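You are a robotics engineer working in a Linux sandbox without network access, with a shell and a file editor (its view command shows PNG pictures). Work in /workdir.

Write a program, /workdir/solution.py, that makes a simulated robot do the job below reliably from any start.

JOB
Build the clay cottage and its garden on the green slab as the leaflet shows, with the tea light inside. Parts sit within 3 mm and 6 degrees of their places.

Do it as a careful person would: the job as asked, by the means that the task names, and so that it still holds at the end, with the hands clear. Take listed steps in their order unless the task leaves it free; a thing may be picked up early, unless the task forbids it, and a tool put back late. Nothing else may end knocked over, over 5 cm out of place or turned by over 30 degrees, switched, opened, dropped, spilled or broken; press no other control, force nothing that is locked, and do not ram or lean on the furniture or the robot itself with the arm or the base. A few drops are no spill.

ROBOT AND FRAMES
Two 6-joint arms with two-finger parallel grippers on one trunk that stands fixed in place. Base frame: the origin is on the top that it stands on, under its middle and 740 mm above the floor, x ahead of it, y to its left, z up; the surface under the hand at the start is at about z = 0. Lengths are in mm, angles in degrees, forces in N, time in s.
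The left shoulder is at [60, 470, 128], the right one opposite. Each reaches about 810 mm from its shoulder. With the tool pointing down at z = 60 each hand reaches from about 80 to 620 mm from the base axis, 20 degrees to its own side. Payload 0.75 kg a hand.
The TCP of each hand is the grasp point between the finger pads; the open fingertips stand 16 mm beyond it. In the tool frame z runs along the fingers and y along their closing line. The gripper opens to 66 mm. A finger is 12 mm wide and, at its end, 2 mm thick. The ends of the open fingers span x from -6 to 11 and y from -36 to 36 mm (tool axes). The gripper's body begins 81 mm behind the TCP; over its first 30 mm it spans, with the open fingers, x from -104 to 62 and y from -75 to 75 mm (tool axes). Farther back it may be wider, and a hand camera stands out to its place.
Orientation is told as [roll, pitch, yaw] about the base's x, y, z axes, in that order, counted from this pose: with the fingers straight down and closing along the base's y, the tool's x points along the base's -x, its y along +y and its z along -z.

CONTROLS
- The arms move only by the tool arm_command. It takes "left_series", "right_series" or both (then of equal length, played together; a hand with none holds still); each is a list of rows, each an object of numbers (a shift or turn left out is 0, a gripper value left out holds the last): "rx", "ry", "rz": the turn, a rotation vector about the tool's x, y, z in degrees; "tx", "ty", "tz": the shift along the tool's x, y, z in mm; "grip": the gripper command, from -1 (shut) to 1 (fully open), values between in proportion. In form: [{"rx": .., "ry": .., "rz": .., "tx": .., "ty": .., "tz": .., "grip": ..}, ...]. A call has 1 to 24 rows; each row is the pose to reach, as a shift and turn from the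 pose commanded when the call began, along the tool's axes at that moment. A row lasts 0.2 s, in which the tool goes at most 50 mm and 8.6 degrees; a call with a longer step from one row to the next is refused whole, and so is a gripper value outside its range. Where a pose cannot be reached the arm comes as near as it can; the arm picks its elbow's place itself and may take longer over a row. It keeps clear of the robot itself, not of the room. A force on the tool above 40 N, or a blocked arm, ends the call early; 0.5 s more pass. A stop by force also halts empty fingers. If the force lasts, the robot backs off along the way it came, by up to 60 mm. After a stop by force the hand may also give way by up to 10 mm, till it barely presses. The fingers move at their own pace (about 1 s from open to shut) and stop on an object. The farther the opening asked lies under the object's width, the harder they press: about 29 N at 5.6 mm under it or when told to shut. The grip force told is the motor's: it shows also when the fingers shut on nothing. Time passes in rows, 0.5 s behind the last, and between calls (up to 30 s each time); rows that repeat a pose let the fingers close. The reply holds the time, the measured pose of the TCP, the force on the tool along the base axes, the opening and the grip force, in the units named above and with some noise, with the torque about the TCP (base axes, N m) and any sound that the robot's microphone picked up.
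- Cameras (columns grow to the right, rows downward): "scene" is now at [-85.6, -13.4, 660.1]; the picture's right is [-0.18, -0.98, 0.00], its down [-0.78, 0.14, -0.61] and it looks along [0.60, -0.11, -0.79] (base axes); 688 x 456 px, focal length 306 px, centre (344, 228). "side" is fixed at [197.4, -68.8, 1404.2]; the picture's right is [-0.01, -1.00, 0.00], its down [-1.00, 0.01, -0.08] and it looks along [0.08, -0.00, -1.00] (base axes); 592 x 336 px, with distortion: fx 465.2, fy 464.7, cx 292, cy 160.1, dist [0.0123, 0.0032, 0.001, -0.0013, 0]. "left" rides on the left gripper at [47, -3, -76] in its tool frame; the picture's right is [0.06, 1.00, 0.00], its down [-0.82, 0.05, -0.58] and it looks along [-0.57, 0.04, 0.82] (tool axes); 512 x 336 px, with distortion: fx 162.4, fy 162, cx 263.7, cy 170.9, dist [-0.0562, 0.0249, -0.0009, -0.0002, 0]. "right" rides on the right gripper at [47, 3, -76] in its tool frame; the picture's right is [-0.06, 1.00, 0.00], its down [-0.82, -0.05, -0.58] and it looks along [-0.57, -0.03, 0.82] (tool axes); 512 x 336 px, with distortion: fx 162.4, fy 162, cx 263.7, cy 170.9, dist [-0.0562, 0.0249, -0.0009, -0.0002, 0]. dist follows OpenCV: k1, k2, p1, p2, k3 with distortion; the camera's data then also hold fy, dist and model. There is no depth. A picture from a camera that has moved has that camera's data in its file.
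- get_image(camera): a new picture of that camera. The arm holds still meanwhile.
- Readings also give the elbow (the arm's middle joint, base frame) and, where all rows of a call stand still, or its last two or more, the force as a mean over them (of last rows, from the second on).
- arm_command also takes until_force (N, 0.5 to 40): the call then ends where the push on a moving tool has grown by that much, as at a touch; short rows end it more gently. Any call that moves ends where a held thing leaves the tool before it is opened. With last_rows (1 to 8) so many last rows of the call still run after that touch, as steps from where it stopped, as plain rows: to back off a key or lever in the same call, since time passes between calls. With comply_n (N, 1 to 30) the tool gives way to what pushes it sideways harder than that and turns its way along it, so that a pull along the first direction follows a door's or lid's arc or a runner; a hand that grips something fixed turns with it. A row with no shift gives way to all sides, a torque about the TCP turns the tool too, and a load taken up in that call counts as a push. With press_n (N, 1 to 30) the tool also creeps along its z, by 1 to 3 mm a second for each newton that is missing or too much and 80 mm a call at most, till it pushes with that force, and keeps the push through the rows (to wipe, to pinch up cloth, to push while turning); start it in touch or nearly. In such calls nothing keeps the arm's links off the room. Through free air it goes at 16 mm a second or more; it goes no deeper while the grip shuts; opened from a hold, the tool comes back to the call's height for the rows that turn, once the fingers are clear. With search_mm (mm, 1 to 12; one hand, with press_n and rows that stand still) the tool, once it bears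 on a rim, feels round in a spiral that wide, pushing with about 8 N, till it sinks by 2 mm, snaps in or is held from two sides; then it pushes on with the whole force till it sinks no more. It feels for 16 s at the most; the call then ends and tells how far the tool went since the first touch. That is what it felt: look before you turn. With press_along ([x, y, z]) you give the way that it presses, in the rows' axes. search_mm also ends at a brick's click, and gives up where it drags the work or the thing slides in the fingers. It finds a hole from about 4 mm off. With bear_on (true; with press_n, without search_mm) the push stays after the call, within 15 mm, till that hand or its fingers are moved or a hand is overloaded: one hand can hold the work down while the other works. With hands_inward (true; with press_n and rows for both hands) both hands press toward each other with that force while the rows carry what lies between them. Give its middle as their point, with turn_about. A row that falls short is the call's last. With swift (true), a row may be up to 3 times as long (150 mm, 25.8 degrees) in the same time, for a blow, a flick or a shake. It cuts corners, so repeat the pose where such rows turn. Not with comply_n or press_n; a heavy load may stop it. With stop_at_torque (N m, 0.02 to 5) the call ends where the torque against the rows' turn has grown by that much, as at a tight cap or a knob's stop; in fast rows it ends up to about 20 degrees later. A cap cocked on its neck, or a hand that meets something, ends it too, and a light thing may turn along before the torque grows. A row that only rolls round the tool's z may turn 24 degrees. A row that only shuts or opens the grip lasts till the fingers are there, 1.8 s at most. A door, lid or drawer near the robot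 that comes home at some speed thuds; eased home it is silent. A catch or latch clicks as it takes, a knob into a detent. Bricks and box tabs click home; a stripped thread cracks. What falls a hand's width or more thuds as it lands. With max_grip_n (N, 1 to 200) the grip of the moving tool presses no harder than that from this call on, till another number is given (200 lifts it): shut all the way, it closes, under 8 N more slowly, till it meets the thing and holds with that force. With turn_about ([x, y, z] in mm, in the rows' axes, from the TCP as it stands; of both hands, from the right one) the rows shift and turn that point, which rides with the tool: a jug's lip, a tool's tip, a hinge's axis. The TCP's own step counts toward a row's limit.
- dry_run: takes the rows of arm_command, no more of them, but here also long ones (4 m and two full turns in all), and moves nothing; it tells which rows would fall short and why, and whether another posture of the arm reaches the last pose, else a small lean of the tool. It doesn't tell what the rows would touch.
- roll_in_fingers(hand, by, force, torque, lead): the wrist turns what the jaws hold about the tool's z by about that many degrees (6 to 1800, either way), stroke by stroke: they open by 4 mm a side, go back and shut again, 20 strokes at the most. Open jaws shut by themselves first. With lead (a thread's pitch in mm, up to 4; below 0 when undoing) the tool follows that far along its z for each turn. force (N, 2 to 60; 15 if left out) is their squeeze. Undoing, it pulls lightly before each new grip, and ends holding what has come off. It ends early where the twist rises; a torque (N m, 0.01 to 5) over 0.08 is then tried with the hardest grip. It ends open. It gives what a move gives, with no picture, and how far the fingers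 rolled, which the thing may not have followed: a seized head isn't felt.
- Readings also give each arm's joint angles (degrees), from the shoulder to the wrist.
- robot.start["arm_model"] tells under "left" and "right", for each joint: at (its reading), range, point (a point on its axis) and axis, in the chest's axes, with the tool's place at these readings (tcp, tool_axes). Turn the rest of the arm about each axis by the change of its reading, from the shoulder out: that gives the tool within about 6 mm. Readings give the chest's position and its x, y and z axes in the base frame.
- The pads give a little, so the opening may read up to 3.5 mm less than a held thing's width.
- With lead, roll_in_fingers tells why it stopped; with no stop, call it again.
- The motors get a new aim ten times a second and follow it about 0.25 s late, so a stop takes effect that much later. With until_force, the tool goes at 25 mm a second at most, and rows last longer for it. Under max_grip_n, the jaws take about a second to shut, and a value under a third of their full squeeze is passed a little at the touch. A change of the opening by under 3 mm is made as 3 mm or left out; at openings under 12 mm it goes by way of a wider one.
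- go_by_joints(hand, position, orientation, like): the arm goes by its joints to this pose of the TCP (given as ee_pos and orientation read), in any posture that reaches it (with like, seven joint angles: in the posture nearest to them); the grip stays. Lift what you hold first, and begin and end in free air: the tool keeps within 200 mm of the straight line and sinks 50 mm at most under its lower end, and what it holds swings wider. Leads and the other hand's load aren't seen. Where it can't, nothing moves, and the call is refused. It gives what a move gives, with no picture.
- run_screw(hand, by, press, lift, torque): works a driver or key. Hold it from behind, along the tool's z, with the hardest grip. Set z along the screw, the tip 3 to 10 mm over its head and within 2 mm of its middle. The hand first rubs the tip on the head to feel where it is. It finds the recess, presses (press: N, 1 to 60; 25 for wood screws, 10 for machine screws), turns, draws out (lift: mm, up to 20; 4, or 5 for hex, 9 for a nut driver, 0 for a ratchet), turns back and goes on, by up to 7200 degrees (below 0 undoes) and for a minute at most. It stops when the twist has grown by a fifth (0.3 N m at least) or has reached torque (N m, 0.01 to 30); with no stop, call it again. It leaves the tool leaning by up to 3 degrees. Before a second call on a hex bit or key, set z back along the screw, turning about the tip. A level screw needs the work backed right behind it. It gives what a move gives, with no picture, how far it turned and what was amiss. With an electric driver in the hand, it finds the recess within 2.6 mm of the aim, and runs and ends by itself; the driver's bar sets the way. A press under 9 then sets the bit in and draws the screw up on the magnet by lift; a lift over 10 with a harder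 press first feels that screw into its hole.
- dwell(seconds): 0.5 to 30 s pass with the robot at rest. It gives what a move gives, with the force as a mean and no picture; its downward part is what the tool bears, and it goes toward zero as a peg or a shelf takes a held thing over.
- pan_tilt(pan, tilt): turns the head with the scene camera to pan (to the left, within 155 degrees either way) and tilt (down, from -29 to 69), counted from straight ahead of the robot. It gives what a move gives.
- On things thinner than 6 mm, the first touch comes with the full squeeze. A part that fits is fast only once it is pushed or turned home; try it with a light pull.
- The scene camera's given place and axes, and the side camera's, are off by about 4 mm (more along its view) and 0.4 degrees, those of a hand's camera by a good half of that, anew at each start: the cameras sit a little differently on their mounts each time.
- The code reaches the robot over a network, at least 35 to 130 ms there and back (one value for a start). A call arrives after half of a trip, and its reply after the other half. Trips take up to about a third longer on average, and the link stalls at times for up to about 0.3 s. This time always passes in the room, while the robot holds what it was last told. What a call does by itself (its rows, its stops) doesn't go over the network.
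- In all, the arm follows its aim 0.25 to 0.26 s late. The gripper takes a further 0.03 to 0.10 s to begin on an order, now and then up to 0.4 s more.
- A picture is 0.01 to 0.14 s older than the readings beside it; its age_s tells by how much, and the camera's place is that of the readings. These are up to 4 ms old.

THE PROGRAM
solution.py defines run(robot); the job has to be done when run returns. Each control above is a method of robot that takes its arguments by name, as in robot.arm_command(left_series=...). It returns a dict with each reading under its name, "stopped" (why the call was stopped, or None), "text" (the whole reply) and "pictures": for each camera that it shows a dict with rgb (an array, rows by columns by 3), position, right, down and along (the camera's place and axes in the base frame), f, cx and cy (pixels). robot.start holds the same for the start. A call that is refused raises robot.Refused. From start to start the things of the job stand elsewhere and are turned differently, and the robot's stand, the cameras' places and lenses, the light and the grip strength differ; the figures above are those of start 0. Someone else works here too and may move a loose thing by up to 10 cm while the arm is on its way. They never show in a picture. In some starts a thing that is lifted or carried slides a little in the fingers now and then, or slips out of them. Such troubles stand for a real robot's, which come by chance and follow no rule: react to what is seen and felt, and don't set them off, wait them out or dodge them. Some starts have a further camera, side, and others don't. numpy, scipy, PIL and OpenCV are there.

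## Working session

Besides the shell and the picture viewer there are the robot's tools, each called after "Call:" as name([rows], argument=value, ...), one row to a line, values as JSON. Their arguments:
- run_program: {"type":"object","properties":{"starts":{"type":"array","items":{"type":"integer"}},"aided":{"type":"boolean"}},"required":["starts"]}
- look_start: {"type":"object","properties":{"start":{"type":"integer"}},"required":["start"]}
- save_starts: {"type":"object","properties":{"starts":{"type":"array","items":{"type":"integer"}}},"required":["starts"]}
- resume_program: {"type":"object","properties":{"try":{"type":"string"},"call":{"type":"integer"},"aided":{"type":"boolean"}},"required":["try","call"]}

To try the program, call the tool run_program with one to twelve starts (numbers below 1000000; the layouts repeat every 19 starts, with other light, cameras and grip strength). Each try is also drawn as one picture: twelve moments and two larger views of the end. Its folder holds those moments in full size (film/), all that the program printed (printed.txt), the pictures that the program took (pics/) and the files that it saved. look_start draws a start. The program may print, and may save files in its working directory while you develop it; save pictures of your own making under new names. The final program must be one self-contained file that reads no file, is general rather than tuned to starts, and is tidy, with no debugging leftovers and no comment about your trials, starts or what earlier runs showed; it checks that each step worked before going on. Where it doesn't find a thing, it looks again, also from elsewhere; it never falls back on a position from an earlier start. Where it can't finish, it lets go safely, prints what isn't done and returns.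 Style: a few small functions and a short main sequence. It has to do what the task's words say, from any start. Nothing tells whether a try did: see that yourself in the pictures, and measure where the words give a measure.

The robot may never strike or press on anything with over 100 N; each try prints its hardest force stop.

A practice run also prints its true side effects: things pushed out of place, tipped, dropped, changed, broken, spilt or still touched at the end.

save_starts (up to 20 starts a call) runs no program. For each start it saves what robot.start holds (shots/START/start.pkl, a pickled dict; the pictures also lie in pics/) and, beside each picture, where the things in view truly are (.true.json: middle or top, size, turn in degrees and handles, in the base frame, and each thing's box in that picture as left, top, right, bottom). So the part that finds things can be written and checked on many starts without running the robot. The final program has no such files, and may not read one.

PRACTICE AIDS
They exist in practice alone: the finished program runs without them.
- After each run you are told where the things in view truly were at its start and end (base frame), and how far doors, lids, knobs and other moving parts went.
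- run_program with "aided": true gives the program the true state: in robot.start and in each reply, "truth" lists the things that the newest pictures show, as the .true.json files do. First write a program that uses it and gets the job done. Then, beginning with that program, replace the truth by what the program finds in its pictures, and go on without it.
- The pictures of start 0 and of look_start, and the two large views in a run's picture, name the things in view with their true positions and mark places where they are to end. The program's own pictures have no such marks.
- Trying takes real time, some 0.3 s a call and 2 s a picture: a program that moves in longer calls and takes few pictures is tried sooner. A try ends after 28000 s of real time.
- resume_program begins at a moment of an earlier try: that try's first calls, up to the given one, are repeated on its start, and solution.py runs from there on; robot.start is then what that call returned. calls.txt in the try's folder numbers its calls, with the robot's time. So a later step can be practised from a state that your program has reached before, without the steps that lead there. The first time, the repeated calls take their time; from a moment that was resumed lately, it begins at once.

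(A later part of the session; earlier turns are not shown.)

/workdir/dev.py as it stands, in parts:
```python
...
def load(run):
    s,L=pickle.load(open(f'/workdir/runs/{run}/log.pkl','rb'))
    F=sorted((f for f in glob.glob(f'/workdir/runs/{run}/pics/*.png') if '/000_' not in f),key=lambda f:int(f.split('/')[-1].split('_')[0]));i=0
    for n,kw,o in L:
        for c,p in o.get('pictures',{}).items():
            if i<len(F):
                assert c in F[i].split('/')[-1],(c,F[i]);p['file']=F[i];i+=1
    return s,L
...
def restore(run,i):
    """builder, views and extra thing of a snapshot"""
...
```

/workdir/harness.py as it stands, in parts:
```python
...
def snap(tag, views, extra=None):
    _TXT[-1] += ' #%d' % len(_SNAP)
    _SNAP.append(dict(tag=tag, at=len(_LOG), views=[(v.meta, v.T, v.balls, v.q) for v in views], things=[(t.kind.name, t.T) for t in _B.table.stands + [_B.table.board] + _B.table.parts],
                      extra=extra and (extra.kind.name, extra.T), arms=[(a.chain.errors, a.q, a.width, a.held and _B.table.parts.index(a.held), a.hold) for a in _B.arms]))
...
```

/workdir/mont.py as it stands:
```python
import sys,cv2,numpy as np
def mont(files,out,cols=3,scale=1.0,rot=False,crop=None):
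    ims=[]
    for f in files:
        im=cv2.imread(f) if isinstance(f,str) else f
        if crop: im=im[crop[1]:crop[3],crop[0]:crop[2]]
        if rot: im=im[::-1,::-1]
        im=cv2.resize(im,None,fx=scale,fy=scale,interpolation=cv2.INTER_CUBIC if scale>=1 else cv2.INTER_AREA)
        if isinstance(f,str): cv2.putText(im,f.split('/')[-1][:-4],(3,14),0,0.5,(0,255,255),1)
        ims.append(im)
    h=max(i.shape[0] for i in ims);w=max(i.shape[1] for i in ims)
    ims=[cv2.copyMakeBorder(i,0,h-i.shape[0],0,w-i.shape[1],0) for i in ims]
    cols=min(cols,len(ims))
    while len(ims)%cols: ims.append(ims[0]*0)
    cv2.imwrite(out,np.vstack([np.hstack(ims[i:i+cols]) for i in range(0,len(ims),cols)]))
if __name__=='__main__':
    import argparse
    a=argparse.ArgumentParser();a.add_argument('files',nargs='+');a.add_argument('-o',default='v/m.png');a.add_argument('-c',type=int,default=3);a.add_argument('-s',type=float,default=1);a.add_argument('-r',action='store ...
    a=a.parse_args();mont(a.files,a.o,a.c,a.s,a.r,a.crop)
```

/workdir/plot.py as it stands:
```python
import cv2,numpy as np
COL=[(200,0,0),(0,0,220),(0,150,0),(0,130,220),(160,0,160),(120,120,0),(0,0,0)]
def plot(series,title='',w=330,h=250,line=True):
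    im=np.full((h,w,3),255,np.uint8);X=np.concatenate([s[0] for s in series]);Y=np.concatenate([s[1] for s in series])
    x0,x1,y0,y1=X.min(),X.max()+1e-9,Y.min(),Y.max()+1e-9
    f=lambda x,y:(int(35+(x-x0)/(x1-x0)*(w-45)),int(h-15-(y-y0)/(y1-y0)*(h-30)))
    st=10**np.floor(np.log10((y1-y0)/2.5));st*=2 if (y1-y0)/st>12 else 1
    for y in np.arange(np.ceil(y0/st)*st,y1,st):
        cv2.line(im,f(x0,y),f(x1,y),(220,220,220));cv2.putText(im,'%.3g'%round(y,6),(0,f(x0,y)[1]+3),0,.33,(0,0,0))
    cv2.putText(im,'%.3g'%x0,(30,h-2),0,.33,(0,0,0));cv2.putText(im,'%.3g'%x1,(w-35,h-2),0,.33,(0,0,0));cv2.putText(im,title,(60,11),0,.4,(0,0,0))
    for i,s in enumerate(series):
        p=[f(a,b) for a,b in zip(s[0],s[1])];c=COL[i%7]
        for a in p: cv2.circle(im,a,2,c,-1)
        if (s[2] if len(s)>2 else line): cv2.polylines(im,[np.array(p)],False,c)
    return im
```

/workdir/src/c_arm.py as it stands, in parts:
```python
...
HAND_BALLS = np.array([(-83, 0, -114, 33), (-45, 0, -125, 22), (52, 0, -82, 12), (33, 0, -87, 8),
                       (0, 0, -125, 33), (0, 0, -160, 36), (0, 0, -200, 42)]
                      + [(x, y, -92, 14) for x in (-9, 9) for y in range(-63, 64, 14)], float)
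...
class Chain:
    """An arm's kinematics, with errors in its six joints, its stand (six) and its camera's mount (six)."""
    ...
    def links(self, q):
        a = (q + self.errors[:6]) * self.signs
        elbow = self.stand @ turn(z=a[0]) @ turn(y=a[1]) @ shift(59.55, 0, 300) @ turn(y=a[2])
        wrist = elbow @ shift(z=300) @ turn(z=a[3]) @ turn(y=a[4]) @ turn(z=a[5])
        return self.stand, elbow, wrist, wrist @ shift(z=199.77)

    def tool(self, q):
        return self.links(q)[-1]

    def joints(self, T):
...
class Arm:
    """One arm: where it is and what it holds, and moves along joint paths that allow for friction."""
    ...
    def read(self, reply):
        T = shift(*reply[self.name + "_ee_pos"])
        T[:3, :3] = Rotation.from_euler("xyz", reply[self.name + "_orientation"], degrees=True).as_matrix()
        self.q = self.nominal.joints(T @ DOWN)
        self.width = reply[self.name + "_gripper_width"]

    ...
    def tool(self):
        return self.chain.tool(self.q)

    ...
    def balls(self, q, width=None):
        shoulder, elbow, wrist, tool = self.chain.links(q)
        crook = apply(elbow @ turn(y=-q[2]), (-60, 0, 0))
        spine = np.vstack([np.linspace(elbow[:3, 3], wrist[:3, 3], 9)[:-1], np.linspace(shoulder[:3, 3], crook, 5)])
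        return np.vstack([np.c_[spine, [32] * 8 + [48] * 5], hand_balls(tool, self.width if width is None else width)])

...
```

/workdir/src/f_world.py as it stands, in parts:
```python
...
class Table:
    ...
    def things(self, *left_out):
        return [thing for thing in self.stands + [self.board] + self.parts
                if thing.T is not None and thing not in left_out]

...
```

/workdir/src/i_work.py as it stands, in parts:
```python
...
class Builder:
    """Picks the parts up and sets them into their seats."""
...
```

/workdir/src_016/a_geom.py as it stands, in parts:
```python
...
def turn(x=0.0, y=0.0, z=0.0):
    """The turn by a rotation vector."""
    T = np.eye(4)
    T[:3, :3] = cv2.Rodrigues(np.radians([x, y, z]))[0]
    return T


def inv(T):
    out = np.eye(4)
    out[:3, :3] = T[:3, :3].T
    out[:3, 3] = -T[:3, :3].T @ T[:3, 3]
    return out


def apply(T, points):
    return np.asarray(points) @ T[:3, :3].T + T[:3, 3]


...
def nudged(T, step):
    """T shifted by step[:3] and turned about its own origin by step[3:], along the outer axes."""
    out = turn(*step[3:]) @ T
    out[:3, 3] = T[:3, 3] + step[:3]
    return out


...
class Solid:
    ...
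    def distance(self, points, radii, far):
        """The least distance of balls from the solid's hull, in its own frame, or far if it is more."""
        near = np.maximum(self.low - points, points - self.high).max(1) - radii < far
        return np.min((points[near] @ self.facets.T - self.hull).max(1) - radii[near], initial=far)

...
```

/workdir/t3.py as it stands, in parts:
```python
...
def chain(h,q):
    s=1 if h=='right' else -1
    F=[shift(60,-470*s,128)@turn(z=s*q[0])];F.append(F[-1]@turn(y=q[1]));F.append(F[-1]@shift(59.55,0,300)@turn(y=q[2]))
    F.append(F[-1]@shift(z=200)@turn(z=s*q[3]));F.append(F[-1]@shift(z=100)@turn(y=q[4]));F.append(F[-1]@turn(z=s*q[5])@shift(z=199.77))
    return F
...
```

View /workdir/v/m.png

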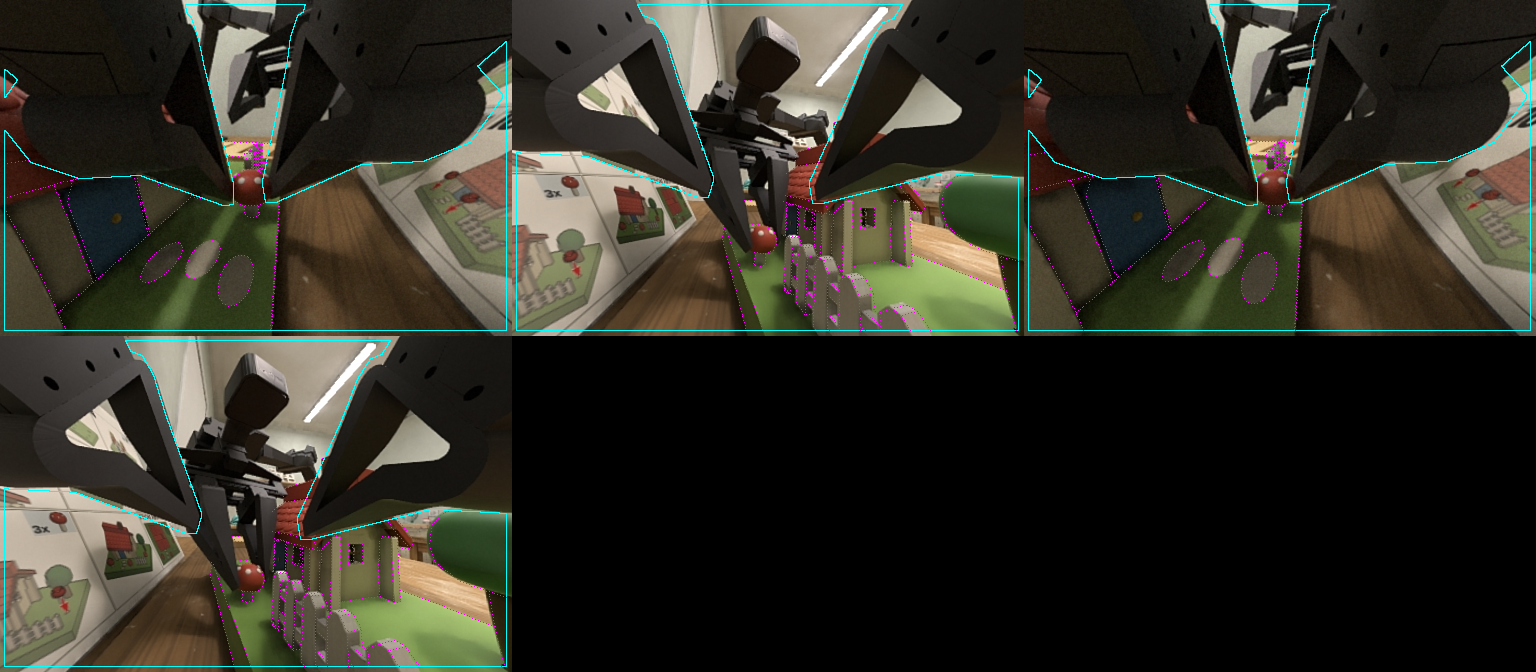

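```bash
cd /workdir && cat > t32.py <<'E'
from t28 import *
for i in (139,140):
    B,V,p=restore('017_start23',i);W=B.table;a=[a for a in B.arms if a.held][0]
    for arm in B.arms:
        b=arm.balls(arm.q)
        for t in W.things(a.held):
            d=[t.solid.distance((x[None,:3]-t.T[:3,3])@t.T[:3,:3],x[None,3],30) for x in b]
            if min(d)<14: print(i,arm.name,t.kind.name,round(min(d),1),np.argmin(d),apply(inv(arm.tool),b[np.argmin(d),:3]))
# smallest clearances of body / fingers over all gauge snaps
for run in sorted(os.listdir('runs')):
    if run[:3]<'015' or not os.path.exists(f'runs/{run}/snap.pkl'): continue
    S=pickle.load(open(f'runs/{run}/snap.pkl','rb'));s=pickle.load(open(f'runs/{run}/log.pkl','rb'))[0];B=Builder(type('R',(),dict(start=s,Refused=KeyError)));W=B.table;out={}
    for sn in S:
        if sn['tag']!='gauge': continue
        for t,(n,T) in zip(W.stands+[W.board]+W.parts,sn['things']): t.T=T
        for a,(e,q,w,h,hold) in zip(B.arms,sn['arms']):
            a.chain=Chain(a.chain.side,e)
            if h is None: continue
            b=a.balls(q,w+9);p=W.parts[h]
            for nm_,bb in (('body',b[:13+len(HAND_BALLS)]),('fing',b[13+len(HAND_BALLS):])):
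                for t in W.things(p):
                    d=t.solid.distance((bb[:,:3]-t.T[:3,3])@t.T[:3,:3],bb[:,3],30);k=(p.kind.name,nm_,t.kind.name)
                    if d<(10 if nm_=='body' else 3): out[k]=min(out.get(k,99),round(d,1))
    print(run,out)
E
python t32.py; cat t17.py
```

```text
139 right slab 9.7 45 [ 7.85 12.28 15.  ]
139 right roof 2.0 39 [  9.  63. -92.]
140 right slab 7.2 45 [ 7.85 12.28 15.  ]
140 right roof -0.6 39 [  9.  63. -92.]
015_start0 {}
015_start1 {}
015_start13 {}
015_start5 {}
016_start9 {}
017_start22 {('tea light', 'fing', 'slab'): np.float64(1.9), ('toadstool', 'body', 'chimney'): np.float64(9.2)}
017_start23 {('toadstool', 'body', 'roof'): np.float64(-0.6), ('toadstool', 'fing', 'roof'): np.float64(2.3)}
017_start28 {}
017_start35 {}
# route planning on true layouts
from dev import *
for n in sys.argv[1:]:
    t0=time.time();B=Builder(Fake(n));W=B.table;th=shot_truth(n)
    for t in W.stands+[W.board]+W.parts:
        u=[u for u in th if u.kind is t.kind]
        if u:
            u=u[0];th.remove(u);t.T=u.T
            if u.tilt>10:
                t.T=shift(*u.middle)@turn(z=heading(u.T[:,0]))@turn(x=u.tilt)@shift(*-u.solid.middle)
    out=[]
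    if 1:
        for seat in W.unfilled():
            P=[p for p in W.loose() if p.kind is seat.kind]
            if all(p.T is None for p in P): p=P[0];out.append(seat.kind.name[:2]+':?')
            else:
                p=min([p for p in P if p.T is not None],key=lambda p:apart(p.T,seat.T)[0]);t1=time.time()
                try: L=route(W,B.arms,p,seat);s=''.join(l.arm.name[0]+'%d'%round(lean(l.grasp.T@DOWN)*np.sign(-l.grasp.T[2,0]))+('@%d'%round(x) if abs(x:=apply(l.grasp.T,FINGERTIP)[0])>10 else '')+('' if l.seat is seat else '_' if l.seat else '>') for l in L)
                except Trouble: s='XXXX'
                out.append(seat.kind.name[:2]+':'+s+('(%.0fs)'%(time.time()-t1) if time.time()-t1>8 else ''))
            p.T=seat.T;W.built[seat]=p
    print(n,' '.join(out),'%.0fs'%(time.time()-t0))
```

```bash
cd /workdir && cat > t33.py <<'E'
from dev import *
def trace(run,lo,hi):
    s,L=pickle.load(open(f'runs/{run}/log.pkl','rb'));r=type('R',(),dict(start=s,Refused=KeyError));A={h:Arm(r,h) for h in('left','right')};out=[]
    for i,(n,kw,o) in enumerate(L):
        if n=='go_by_joints' and 'refused' not in o: a=A[kw['hand']];a.aim=np.delete(kw['like'],2)
        for h,a in A.items():
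            if n=='arm_command' and h+'_series' in kw and 'tx' in kw[h+'_series'][-1]:
                row=kw[h+'_series'][-1];old=a.aim;q0=a.q
                a.aim=a.nominal.joints(a.nominal.tool(a.aim)@nudged(np.eye(4),np.array([row[k] for k in ("tx","ty","tz","rx","ry","rz")])));a.read(o)
                if lo<=i<=hi: out.append((i,h,len(kw[h+'_series']),old,a.aim,q0,a.q,a))
            elif 'left_ee_pos' in o: a.read(o)
    return out
if __name__=='__main__':
  for i,h,n,old,aim,q0,q,a in trace(sys.argv[1],int(sys.argv[2]),int(sys.argv[3])):
    print(i,h[0],n,'daim',aim-old,'dq',q-q0,'aim-q',aim-q,'pos',a.nominal.tool(q)[:3,3])
  print(q)
E
python t33.py 017_start23 726 748; python t33.py 017_start23 841 865
```

```text
726 r 22 daim [ -20.53   28.55  -42.05   28.44   -5.82 -110.31] dq [ -20.66   27.39  -40.47   28.59   -6.52 -111.3 ] aim-q [-0.09  1.26 -3.25  0.27  0.91  0.91] pos [452.    9.3 174.3]
727 r 5 daim [-0.    8.88 -0.    0.    0.    0.  ] dq [-0.23 10.53 -2.21  0.04  0.85  0.63] aim-q [ 0.14 -0.4  -1.04  0.23  0.06  0.28] pos [455.3   9.5  75.1]
729 l 22 daim [  23.57   56.1   -21.99   74.32  -25.93 -112.01] dq [  23.69   55.48  -21.07   73.82  -26.26 -111.92] aim-q [-0.06  0.03 -1.27  0.43  0.2  -0.22] pos [465.4  60.6 100.4]
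732 r 4 daim [ 0.64  0.51 -0.22 -1.1  -0.68  0.03] dq [ 0.55  0.35 -0.34 -0.89 -0.59  0.11] aim-q [ 0.2  -0.18 -1.13  0.01  0.16  0.19] pos [454.2  13.1  71. ]
733 r 3 daim [-0.13 -1.62  1.2   0.3  -0.31 -0.19] dq [ 0.    0.01  0.03  0.   -0.03 -0.02] aim-q [ 0.07 -1.8   0.05  0.3  -0.12  0.03] pos [454.2  13.1  70.8]
734 r 3 daim [-0.13 -0.42  0.68  0.21 -0.3  -0.15] dq [ 0.   -0.04  0.5   0.09 -0.08  0.09] aim-q [-0.07 -2.18  0.22  0.42 -0.34 -0.21] pos [453.1  12.5  68.6]
735 r 3 daim [-0.14 -0.39  0.33  0.07 -0.24 -0.21] dq [-0.07  0.04 -0.09  0.21  0.16 -0.07] aim-q [-0.13 -2.61  0.64  0.28 -0.75 -0.36] pos [453.1  12.3  69.1]
736 r 3 daim [-0.02 -0.42  0.39 -0.17 -0.35 -0.16] dq [ 0.01 -0.61  1.11 -0.17 -0.67 -0.28] aim-q [-0.15 -2.42 -0.09  0.28 -0.43 -0.24] pos [453.1  11.4  69. ]
739 r 8 daim [ 0.28  2.06 -0.99 -0.56 -0.35  0.11] dq [ 0.02  0.41 -0.68 -0.21 -0.58 -0.39] aim-q [ 0.12 -0.77 -0.4  -0.06 -0.2   0.26] pos [456.3  13.2  68.3]
740 r 21 daim [-0.14 -1.16  0.62  0.21 -0.03 -0.13] dq [ 0.14  0.28  0.7  -0.05 -0.54 -0.1 ] aim-q [-0.16 -2.21 -0.48  0.2   0.32  0.23] pos [454.9  13.4  61.3]
743 r 6 daim [-0.05  0.59  1.62  0.66 -1.59 -1.28] dq [-0.08 -0.16  1.2   0.46 -0.92 -0.89] aim-q [-0.12 -1.47 -0.06  0.4  -0.35 -0.17] pos [454.8  13.1  57.3]
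746 r 4 daim [ 0.46  0.58  0.03 -1.25 -0.23  0.73] dq [ 0.1  -0.45  1.1  -0.17 -1.12  0.18] aim-q [ 0.24 -0.43 -1.14 -0.68  0.54  0.38] pos [455.2  13.4  55.7]
[ 39.48  55.6   41.66  39.22  74.64 -84.79]
841 r 4 daim [-0.15 -2.13  3.49  0.84 -2.59 -2.53] dq [-0.08 -0.99  3.27  0.95 -2.54 -2.3 ] aim-q [-0.28 -2.36  0.83  0.37 -0.38 -0.62] pos [453.   14.8  67.6]
842 r 3 daim [-0.11 -0.9   1.22  0.13 -0.61 -0.57] dq [-0.15 -0.57  1.16  0.2  -0.56 -0.76] aim-q [-0.24 -2.69  0.89  0.3  -0.43 -0.42] pos [453.3  13.2  67.6]
843 r 3 daim [-0.   -0.5   0.41 -0.01 -0.22 -0.04] dq [-0.05 -0.08  0.09  0.01  0.12 -0.05] aim-q [-0.19 -3.12  1.21  0.28 -0.77 -0.41] pos [453.2  12.5  67.9]
844 r 3 daim [ 0.07 -0.45  0.34 -0.03 -0.31  0.  ] dq [ 0.04 -1.05  1.48 -0.18 -0.97 -0.28] aim-q [-0.15 -2.51  0.06  0.43 -0.11 -0.12] pos [453.2  11.7  70.4]
845 r 3 daim [ 0.02  1.49 -1.2   0.14  0.67  0.5 ] dq [-0.02  0.19 -0.91  0.21  0.7   0.33] aim-q [-0.11 -1.21 -0.23  0.36 -0.14  0.05] pos [453.1  12.5  73.9]
848 r 9 daim [ 0.36  0.91 -0.42 -0.94 -0.72  0.05] dq [ 0.13  0.06  0.16 -0.64 -0.87 -0.06] aim-q [ 0.12 -0.37 -0.8   0.05  0.02  0.16] pos [455.1  13.2  71.2]
849 r 21 daim [-0.2  -1.16  0.61  0.23  0.01 -0.37] dq [ 0.1   0.4   0.07  0.   -0.06 -0.3 ] aim-q [-0.18 -1.92 -0.27  0.28  0.08  0.09] pos [453.9  13.6  66.5]
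852 r 6 daim [ 0.18 -0.01 -3.09 -1.    2.47  2.28] dq [ 0.03 -0.37 -1.23 -0.68  1.51  1.93] aim-q [-0.03 -1.56 -2.12 -0.04  1.04  0.43] pos [453.5  12.4  75.7]
853 r 3 daim [ 0.09  1.75 -0.36  0.09  0.02 -0.64] dq [-0.02  0.59 -1.4  -0.17  0.85 -0.09] aim-q [ 0.07 -0.41 -1.09  0.22  0.21 -0.12] pos [454.3  12.8  76.8]
854 r 3 daim [ 0.11  0.12  0.94  0.28 -0.71 -0.13] dq [ 0.    0.43 -0.17  0.05 -0.11 -0.17] aim-q [ 0.18 -0.72  0.02  0.46 -0.39 -0.08] pos [454.6  13.2  73.3]
855 r 3 daim [ 0.06 -1.28  0.56  0.13 -0.33 -0.02] dq [ 0.12 -0.14  1.07  0.32 -0.84 -0.4 ] aim-q [ 0.12 -1.86 -0.49  0.27  0.12  0.3 ] pos [453.1  14.2  69.6]
856 r 3 daim [-0.07 -0.18 -0.66 -0.28  0.56  0.56] dq [ 0.04  0.02 -0.72 -0.08  0.85  0.56] aim-q [ 0.01 -2.07 -0.43  0.07 -0.17  0.3 ] pos [452.1  14.2  73.1]
857 r 3 daim [-0.12 -0.1   0.79 -0.16 -0.64 -0.32] dq [-0.02 -0.1   0.68  0.06 -0.63 -0.17] aim-q [-0.08 -2.07 -0.32 -0.16 -0.18  0.15] pos [452.5  14.   70.5]
860 r 9 daim [-0.05  1.79  0.56  0.23 -0.94 -0.85] dq [-0.01 -0.05  0.72 -0.25 -1.05 -0.53] aim-q [-0.12 -0.24 -0.48  0.32 -0.06 -0.16] pos [454.4  13.8  66.6]
861 r 21 daim [-0.08 -1.16  0.11  0.08 -0.06 -0.1 ] dq [ 0.    1.15 -0.6   0.03  0.04 -0.43] aim-q [-0.2  -2.55  0.23  0.37 -0.17  0.16] pos [454.7  14.2  57.8]
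864 r 5 daim [ 0.27 -0.11  1.43 -0.23 -1.51 -1.12] dq [ 0.04 -0.48  1.31  0.   -1.16 -0.72] aim-q [ 0.03 -2.18  0.35  0.14 -0.51 -0.23] pos [455.   14.1  55.7]
[ 39.46  55.7   41.6   39.58  74.62 -85.92]
```

```bash
cd /workdir && cat > t34.py <<'E'
from dev import *
D=[]
for run in sorted(os.listdir('runs')):
    if run[:3]<'013' or not os.path.exists(f'runs/{run}/log.pkl'): continue
    s,L=pickle.load(open(f'runs/{run}/log.pkl','rb'));r=type('R',(),dict(start=s,Refused=KeyError));A={h:Arm(r,h) for h in('left','right')};ok={h:False for h in A}
    for i,(n,kw,o) in enumerate(L):
        if 'refused' in o: continue
        if n=='go_by_joints': a=A[kw['hand']];a.aim=np.delete(kw['like'],2);ok[kw['hand']]=True
        for h,a in A.items():
            if n=='arm_command' and h+'_series' in kw and 'tx' in kw[h+'_series'][-1]:
                old=a.aim;q0=a.q;T=a.nominal.tool(old)
                aims=np.array([a.nominal.joints(T@nudged(np.eye(4),np.array([row[k] for k in ("tx","ty","tz","rx","ry","rz")]))) for row in kw[h+'_series']]);a.aim=aims[-1];a.read(o)
                if o['stopped'] or 'short' in o['text']: ok[h]=False
                if ok[h]: D.append(dict(run=run,i=i,h=h,old=old,aims=aims,q0=q0,q=a.q,w=a.width,F=o[h+'_contact_force']))
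            elif 'left_ee_pos' in o: a.read(o)
pickle.dump(D,open('moves.pkl','wb'));print(len(D))
E
python t34.py; cat > t35.py <<'E'
from dev import *
D=pickle.load(open('moves.pkl','rb'));C=Chain(1)
def levers(q):
    s,e,w,t=C.links(q);r=turn(z=q[0])[:3,0]
    return np.array([(e[:3,3]-s[:3,3])@r,(w[:3,3]-e[:3,3])@r,(t[:3,3]-w[:3,3])@r])/300
for j in range(6):
  for run in sorted({d['run'] for d in D}):
   if j not in (1,2) and run!='017_start23': continue
   for h in ('left','right'):
    X=[];Y=[]
    for d in D:
        if d['run']!=run or d['h']!=h or len(d['aims'])>=21: continue
        a=np.r_[d['old'][j],d['aims'][:,j]];tail=a[-1]-a[max(0,len(a)-5)]
        if abs(tail)<2.5 or abs(d['q'][j]-d['q0'][j])<1.5 or (np.diff(a[-5:])*tail<-1e-6).any(): continue
        l=levers(d['q']);s=np.sign(tail);X.append(np.r_[1,l,s,s*l]);Y.append(a[-1]-d['q'][j])
    if len(Y)<30: continue
    X=np.array(X);Y=np.array(Y);c=np.linalg.lstsq(X,Y,rcond=None)[0];c0=np.linalg.lstsq(X[:,:5],Y,rcond=None)[0]
    print(j,run,h[0],len(Y),c,'rms',np.std(X@c-Y).round(2),'| const',c0[4].round(2),np.std(X[:,:5]@c0-Y).round(2))
E
python t35.py
```

```text
4426
0 017_start23 r 42 [ 0.07 -0.11 -0.04  0.27  0.42 -0.22 -0.24  0.1 ] rms 0.17 | const 0.16 0.18
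1 013_start1 l 49 [-0.22 -0.84 -0.41  0.06  0.2   0.61  0.3   0.17] rms 0.16 | const 0.57 0.19
1 013_start1 r 55 [ 0.3  -0.82 -0.82 -0.56  0.46  0.35  0.11 -0.05] rms 0.15 | const 0.62 0.18
1 013_start6 l 82 [ 1.3  -1.07 -1.96 -0.43 -1.24  0.8   1.85  0.32] rms 0.16 | const 0.64 0.19
1 013_start6 r 110 [-0.15 -0.84 -0.41  0.02  0.24  0.33  0.37 -0.22] rms 0.2 | const 0.64 0.21
1 013_start7 l 92 [-0.57 -0.77  0.11 -0.27  0.25  0.31  0.3   0.21] rms 0.19 | const 0.64 0.2
1 013_start7 r 103 [-0.32 -0.8  -0.27 -0.23  0.53  0.54  0.    0.04] rms 0.16 | const 0.68 0.22
1 015_start13 r 41 [ 35.    -8.45 -33.7   -4.81 -27.8    0.27  31.22   7.79] rms 4.93 | const 3.66 5.12
1 017_start22 l 69 [ 0.79 -0.9  -1.4  -0.37 -0.58  0.68  1.06  0.21] rms 0.17 | const 0.61 0.22
1 017_start22 r 52 [ 0.23 -1.02 -0.68 -0.52 -0.68  0.29  1.35  0.26] rms 0.2 | const 0.78 0.24
1 017_start23 l 48 [ 1.83 -1.99 -2.78  0.94 -1.72  1.67  2.5  -0.79] rms 0.23 | const 0.5 0.25
1 017_start23 r 79 [-0.13 -0.8  -0.43 -0.07  0.33  0.48  0.16  0.03] rms 0.23 | const 0.6 0.24
1 017_start28 l 53 [-0.39 -0.81 -0.35  0.18  1.23  0.81 -0.75 -0.3 ] rms 0.17 | const 0.75 0.22
1 017_start28 r 51 [-0.22 -0.72 -0.3  -0.13 -0.04  0.32  0.57 -0.03] rms 0.15 | const 0.52 0.17
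1 017_start35 l 39 [ 35.93  -1.46 -35.33 -11.64 -35.78   1.03  35.16  11.49] rms 0.16 | const 0.58 0.18
1 017_start35 r 47 [ 1.1  -1.78 -1.9   0.83 -0.03  1.11  0.88 -1.26] rms 0.14 | const 0.57 0.15
2 013_start1 l 32 [ 2.5  -0.03 -3.17  0.02 -0.96 -0.06  1.46 -0.3 ] rms 0.21 | const 0.38 0.22
2 013_start1 r 36 [ 0.93 -0.24 -1.45 -0.33 -0.27 -0.07  0.69  0.35] rms 0.27 | const 0.43 0.27
2 013_start6 l 56 [-0.88 -0.1   0.49 -0.22 -0.33  0.02  0.8   0.14] rms 0.26 | const 0.45 0.26
2 013_start6 r 77 [ 0.1  -0.22 -0.56 -0.18  0.77 -0.03 -0.32 -0.15] rms 0.31 | const 0.45 0.31
2 013_start7 l 66 [-0.42  0.04 -0.21  0.46  0.49 -0.21 -0.13  0.58] rms 0.32 | const 0.35 0.34
2 013_start7 r 71 [ 0.4  -0.06 -0.89 -0.22 -0.23  0.14  0.7   0.1 ] rms 0.27 | const 0.5 0.28
2 015_start13 r 62 [  -0.89  -16.17    6.39  -48.6   105.75    7.68 -108.28    4.55] rms 11.57 | const 4.8 11.81
2 017_start22 l 52 [ 1.03 -0.26 -1.45  0.1  -2.5   0.49  2.82  0.59] rms 0.29 | const 0.49 0.32
2 017_start22 r 50 [-0.38  0.47 -0.43 -0.15  0.41 -0.62  0.48  0.14] rms 0.29 | const 0.44 0.3
2 017_start23 l 33 [-3.45 -0.09  3.35 -1.88  4.58  0.32 -4.53  1.62] rms 0.3 | const 0.37 0.34
2 017_start23 r 55 [-1.45  0.25  0.85  0.48  1.72 -0.18 -1.25 -0.85] rms 0.29 | const 0.38 0.3
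2 017_start28 l 30 [ 0.4  -0.02 -0.91  0.25 -2.13  0.07  2.59  0.1 ] rms 0.31 | const 0.43 0.31
2 017_start28 r 35 [ 0.34 -0.19 -0.97  0.18  1.02 -0.15 -0.65  0.  ] rms 0.24 | const 0.39 0.25
3 017_start23 r 40 [-0.42  0.25  0.33 -0.4   0.59  0.19 -0.48  0.11] rms 0.17 | const 0.2 0.18
4 017_start23 l 35 [ 7.8  -0.17 -7.93  0.03  7.58  0.1  -7.48  0.44] rms 0.19 | const 0.21 0.21
4 017_start23 r 43 [ 0.97  0.09 -1.03  0.08  0.84 -0.04 -0.61  0.32] rms 0.22 | const 0.22 0.22
5 017_start23 l 36 [ 0.    0.02 -0.1   0.03 -0.29 -0.1   0.53 -0.36] rms 0.18 | const 0.15 0.19
5 017_start23 r 60 [-0.11 -0.15  0.17 -0.02  0.41  0.01 -0.27  0.15] rms 0.25 | const 0.17 0.25
```

```bash
cd /workdir && cat > t35.py <<'E'
from dev import *
D=[d for d in pickle.load(open('moves.pkl','rb')) if abs(d['aims'][-1]-d['q']).max()<5 and len(d['aims'])<21];C=Chain(1)
def levers(q):
    s,e,w,t=C.links(q);r=turn(z=q[0])[:3,0]
    return np.array([(e[:3,3]-s[:3,3])@r,(w[:3,3]-e[:3,3])@r,(t[:3,3]-w[:3,3])@r])/300
for d in D: d['l']=levers(d['q'])
for j in range(6):
    X=[];Y=[];G=[]
    for d in D:
        a=np.r_[d['old'][j],d['aims'][:,j]];tail=a[-1]-a[max(0,len(a)-5)]
        if abs(tail)<1.5 or (d['q'][j]-d['q0'][j])*np.sign(tail)<1.0 or (np.diff(a[-5:])*tail<-1e-6).any(): continue
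        l=d['l'];s=np.sign(tail);X.append(np.r_[1,l,s,s*l]);Y.append(a[-1]-d['q'][j]);G.append(d['run'][2:]+d['h'][0])
    X=np.array(X);Y=np.array(Y);G=np.array(G)
    c=optimize.least_squares(lambda c:np.r_[X@c-Y,c*0.5],np.zeros(8),loss='soft_l1',f_scale=.3).x;r=Y-X@c
    print(j,len(Y),c,'rms',np.std(r).round(2),'meanf',(X[:,4:]@c[4:]*X[:,4]).mean().round(2))
    print('   per-run sag',np.array([r[G==g].mean() for g in sorted(set(G)) if (G==g).sum()>30]));print('   per-run fric',np.array([(r*X[:,4])[G==g].mean() for g in sorted(set(G)) if (G==g).sum()>30]))
    # small moves
    R=[]
    for d in D:
        if len(d['aims'])>5: continue
        l=np.r_[1,d['l']];f=l@c[4:];e0=d['aims'][-1,j]-l@c[:4]-d['q0'][j];R.append((abs(e0)-f,(d['q'][j]-d['q0'][j])*np.sign(e0)))
    R=np.array(R)
    print('   excess->moved',' '.join('%.1f:%.2f±%.2f'%(x,R[m,1].mean(),R[m,1].std()) for x in np.arange(-.6,1.1,.2) if (m:=abs(R[:,0]-x)<.1).sum()>10))
E
python t35.py
```

```text
0 1004 [ 0.08 -0.03 -0.09  0.03  0.11 -0.06  0.04 -0.04] rms 0.17 meanf 0.13
   per-run sag [-0.    0.03  0.01 -0.01 -0.02 -0.02 -0.02  0.02  0.01 -0.    0.03 -0.06]
   per-run fric [-0.01 -0.05 -0.02  0.03  0.07 -0.    0.04  0.    0.04 -0.   -0.04  0.04]
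   excess->moved -0.2:0.00±0.05 0.0:0.02±0.05 0.2:0.12±0.10 0.4:0.29±0.13 0.6:0.51±0.15 0.8:0.78±0.13 1.0:0.97±0.16
1 1413 [-0.11 -0.85 -0.45 -0.23  0.14  0.49  0.4   0.11] rms 0.2 meanf 0.71
   per-run sag [-0.01  0.02  0.02 -0.01  0.01  0.02  0.01 -0.03 -0.01 -0.05 -0.06  0.01  0.01 -0.01 -0.03 -0.03]
   per-run fric [-0.    0.03  0.02  0.04 -0.    0.01  0.02  0.01 -0.02 -0.   -0.07 -0.05  0.03 -0.03 -0.03 -0.07]
   excess->moved -0.6:0.01±0.07 -0.4:0.01±0.06 -0.2:0.03±0.09 0.0:0.10±0.12 0.2:0.23±0.17 0.4:0.36±0.18 0.6:0.58±0.18 0.8:0.76±0.23 1.0:0.95±0.25
2 1183 [ 0.1  -0.02 -0.59 -0.13  0.29  0.    0.16  0.04] rms 0.36 meanf 0.44
   per-run sag [-0.04 -0.08  0.03  0.02 -0.03 -0.    0.   -0.03  0.07  0.1   0.    0.02 -0.   -0.03 -0.02]
   per-run fric [-0.08  0.06 -0.03 -0.02  0.04 -0.07  0.04  0.05  0.04 -0.01 -0.02 -0.06 -0.04  0.06 -0.08]
   excess->moved -0.4:0.02±0.16 -0.2:0.06±0.20 0.0:0.15±0.19 0.2:0.29±0.24 0.4:0.48±0.26 0.6:0.60±0.30 0.8:0.76±0.30 1.0:0.98±0.35
3 1004 [-0.17  0.07  0.2  -0.    0.36  0.14 -0.14  0.05] rms 0.26 meanf 0.28
   per-run sag [-0.05 -0.03 -0.   -0.04  0.06  0.02  0.05  0.05  0.05 -0.09  0.05 -0.06 -0.01]
   per-run fric [-0.01  0.03  0.01 -0.02 -0.02  0.02 -0.04 -0.07 -0.03 -0.05 -0.05 -0.02  0.01]
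   excess->moved -0.4:0.02±0.12 -0.2:0.05±0.14 0.0:0.12±0.14 0.2:0.31±0.20 0.4:0.38±0.20 0.6:0.61±0.28 0.8:0.86±0.29 1.0:0.99±0.28
4 1346 [ 0.19  0.03 -0.21 -0.3  -0.07 -0.02  0.3  -0.08] rms 0.35 meanf 0.19
   per-run sag [ 0.03  0.04 -0.01  0.02  0.01 -0.02  0.2  -0.04 -0.05 -0.08 -0.01 -0.03 -0.02  0.02]
   per-run fric [ 0.04 -0.05 -0.08  0.03 -0.05  0.02 -0.11 -0.02 -0.02  0.06  0.06 -0.01  0.03 -0.04]
   excess->moved -0.2:0.02±0.16 0.0:0.09±0.19 0.2:0.26±0.21 0.4:0.41±0.23 0.6:0.61±0.22 0.8:0.81±0.24 1.0:0.94±0.25
5 1164 [-0.03  0.02  0.01 -0.01 -0.09  0.01  0.3  -0.02] rms 0.29 meanf 0.19
   per-run sag [ 0.03  0.08 -0.01  0.01  0.01 -0.03 -0.01 -0.05  0.   -0.06  0.01  0.04 -0.02 -0.05 -0.05]
   per-run fric [ 0.01  0.02  0.04 -0.02  0.03 -0.02 -0.01 -0.04 -0.   -0.07  0.   -0.   -0.03 -0.06  0.11]
   excess->moved -0.2:0.02±0.16 0.0:0.11±0.17 0.2:0.24±0.19 0.4:0.38±0.23 0.6:0.59±0.25 0.8:0.85±0.24 1.0:0.88±0.41
```

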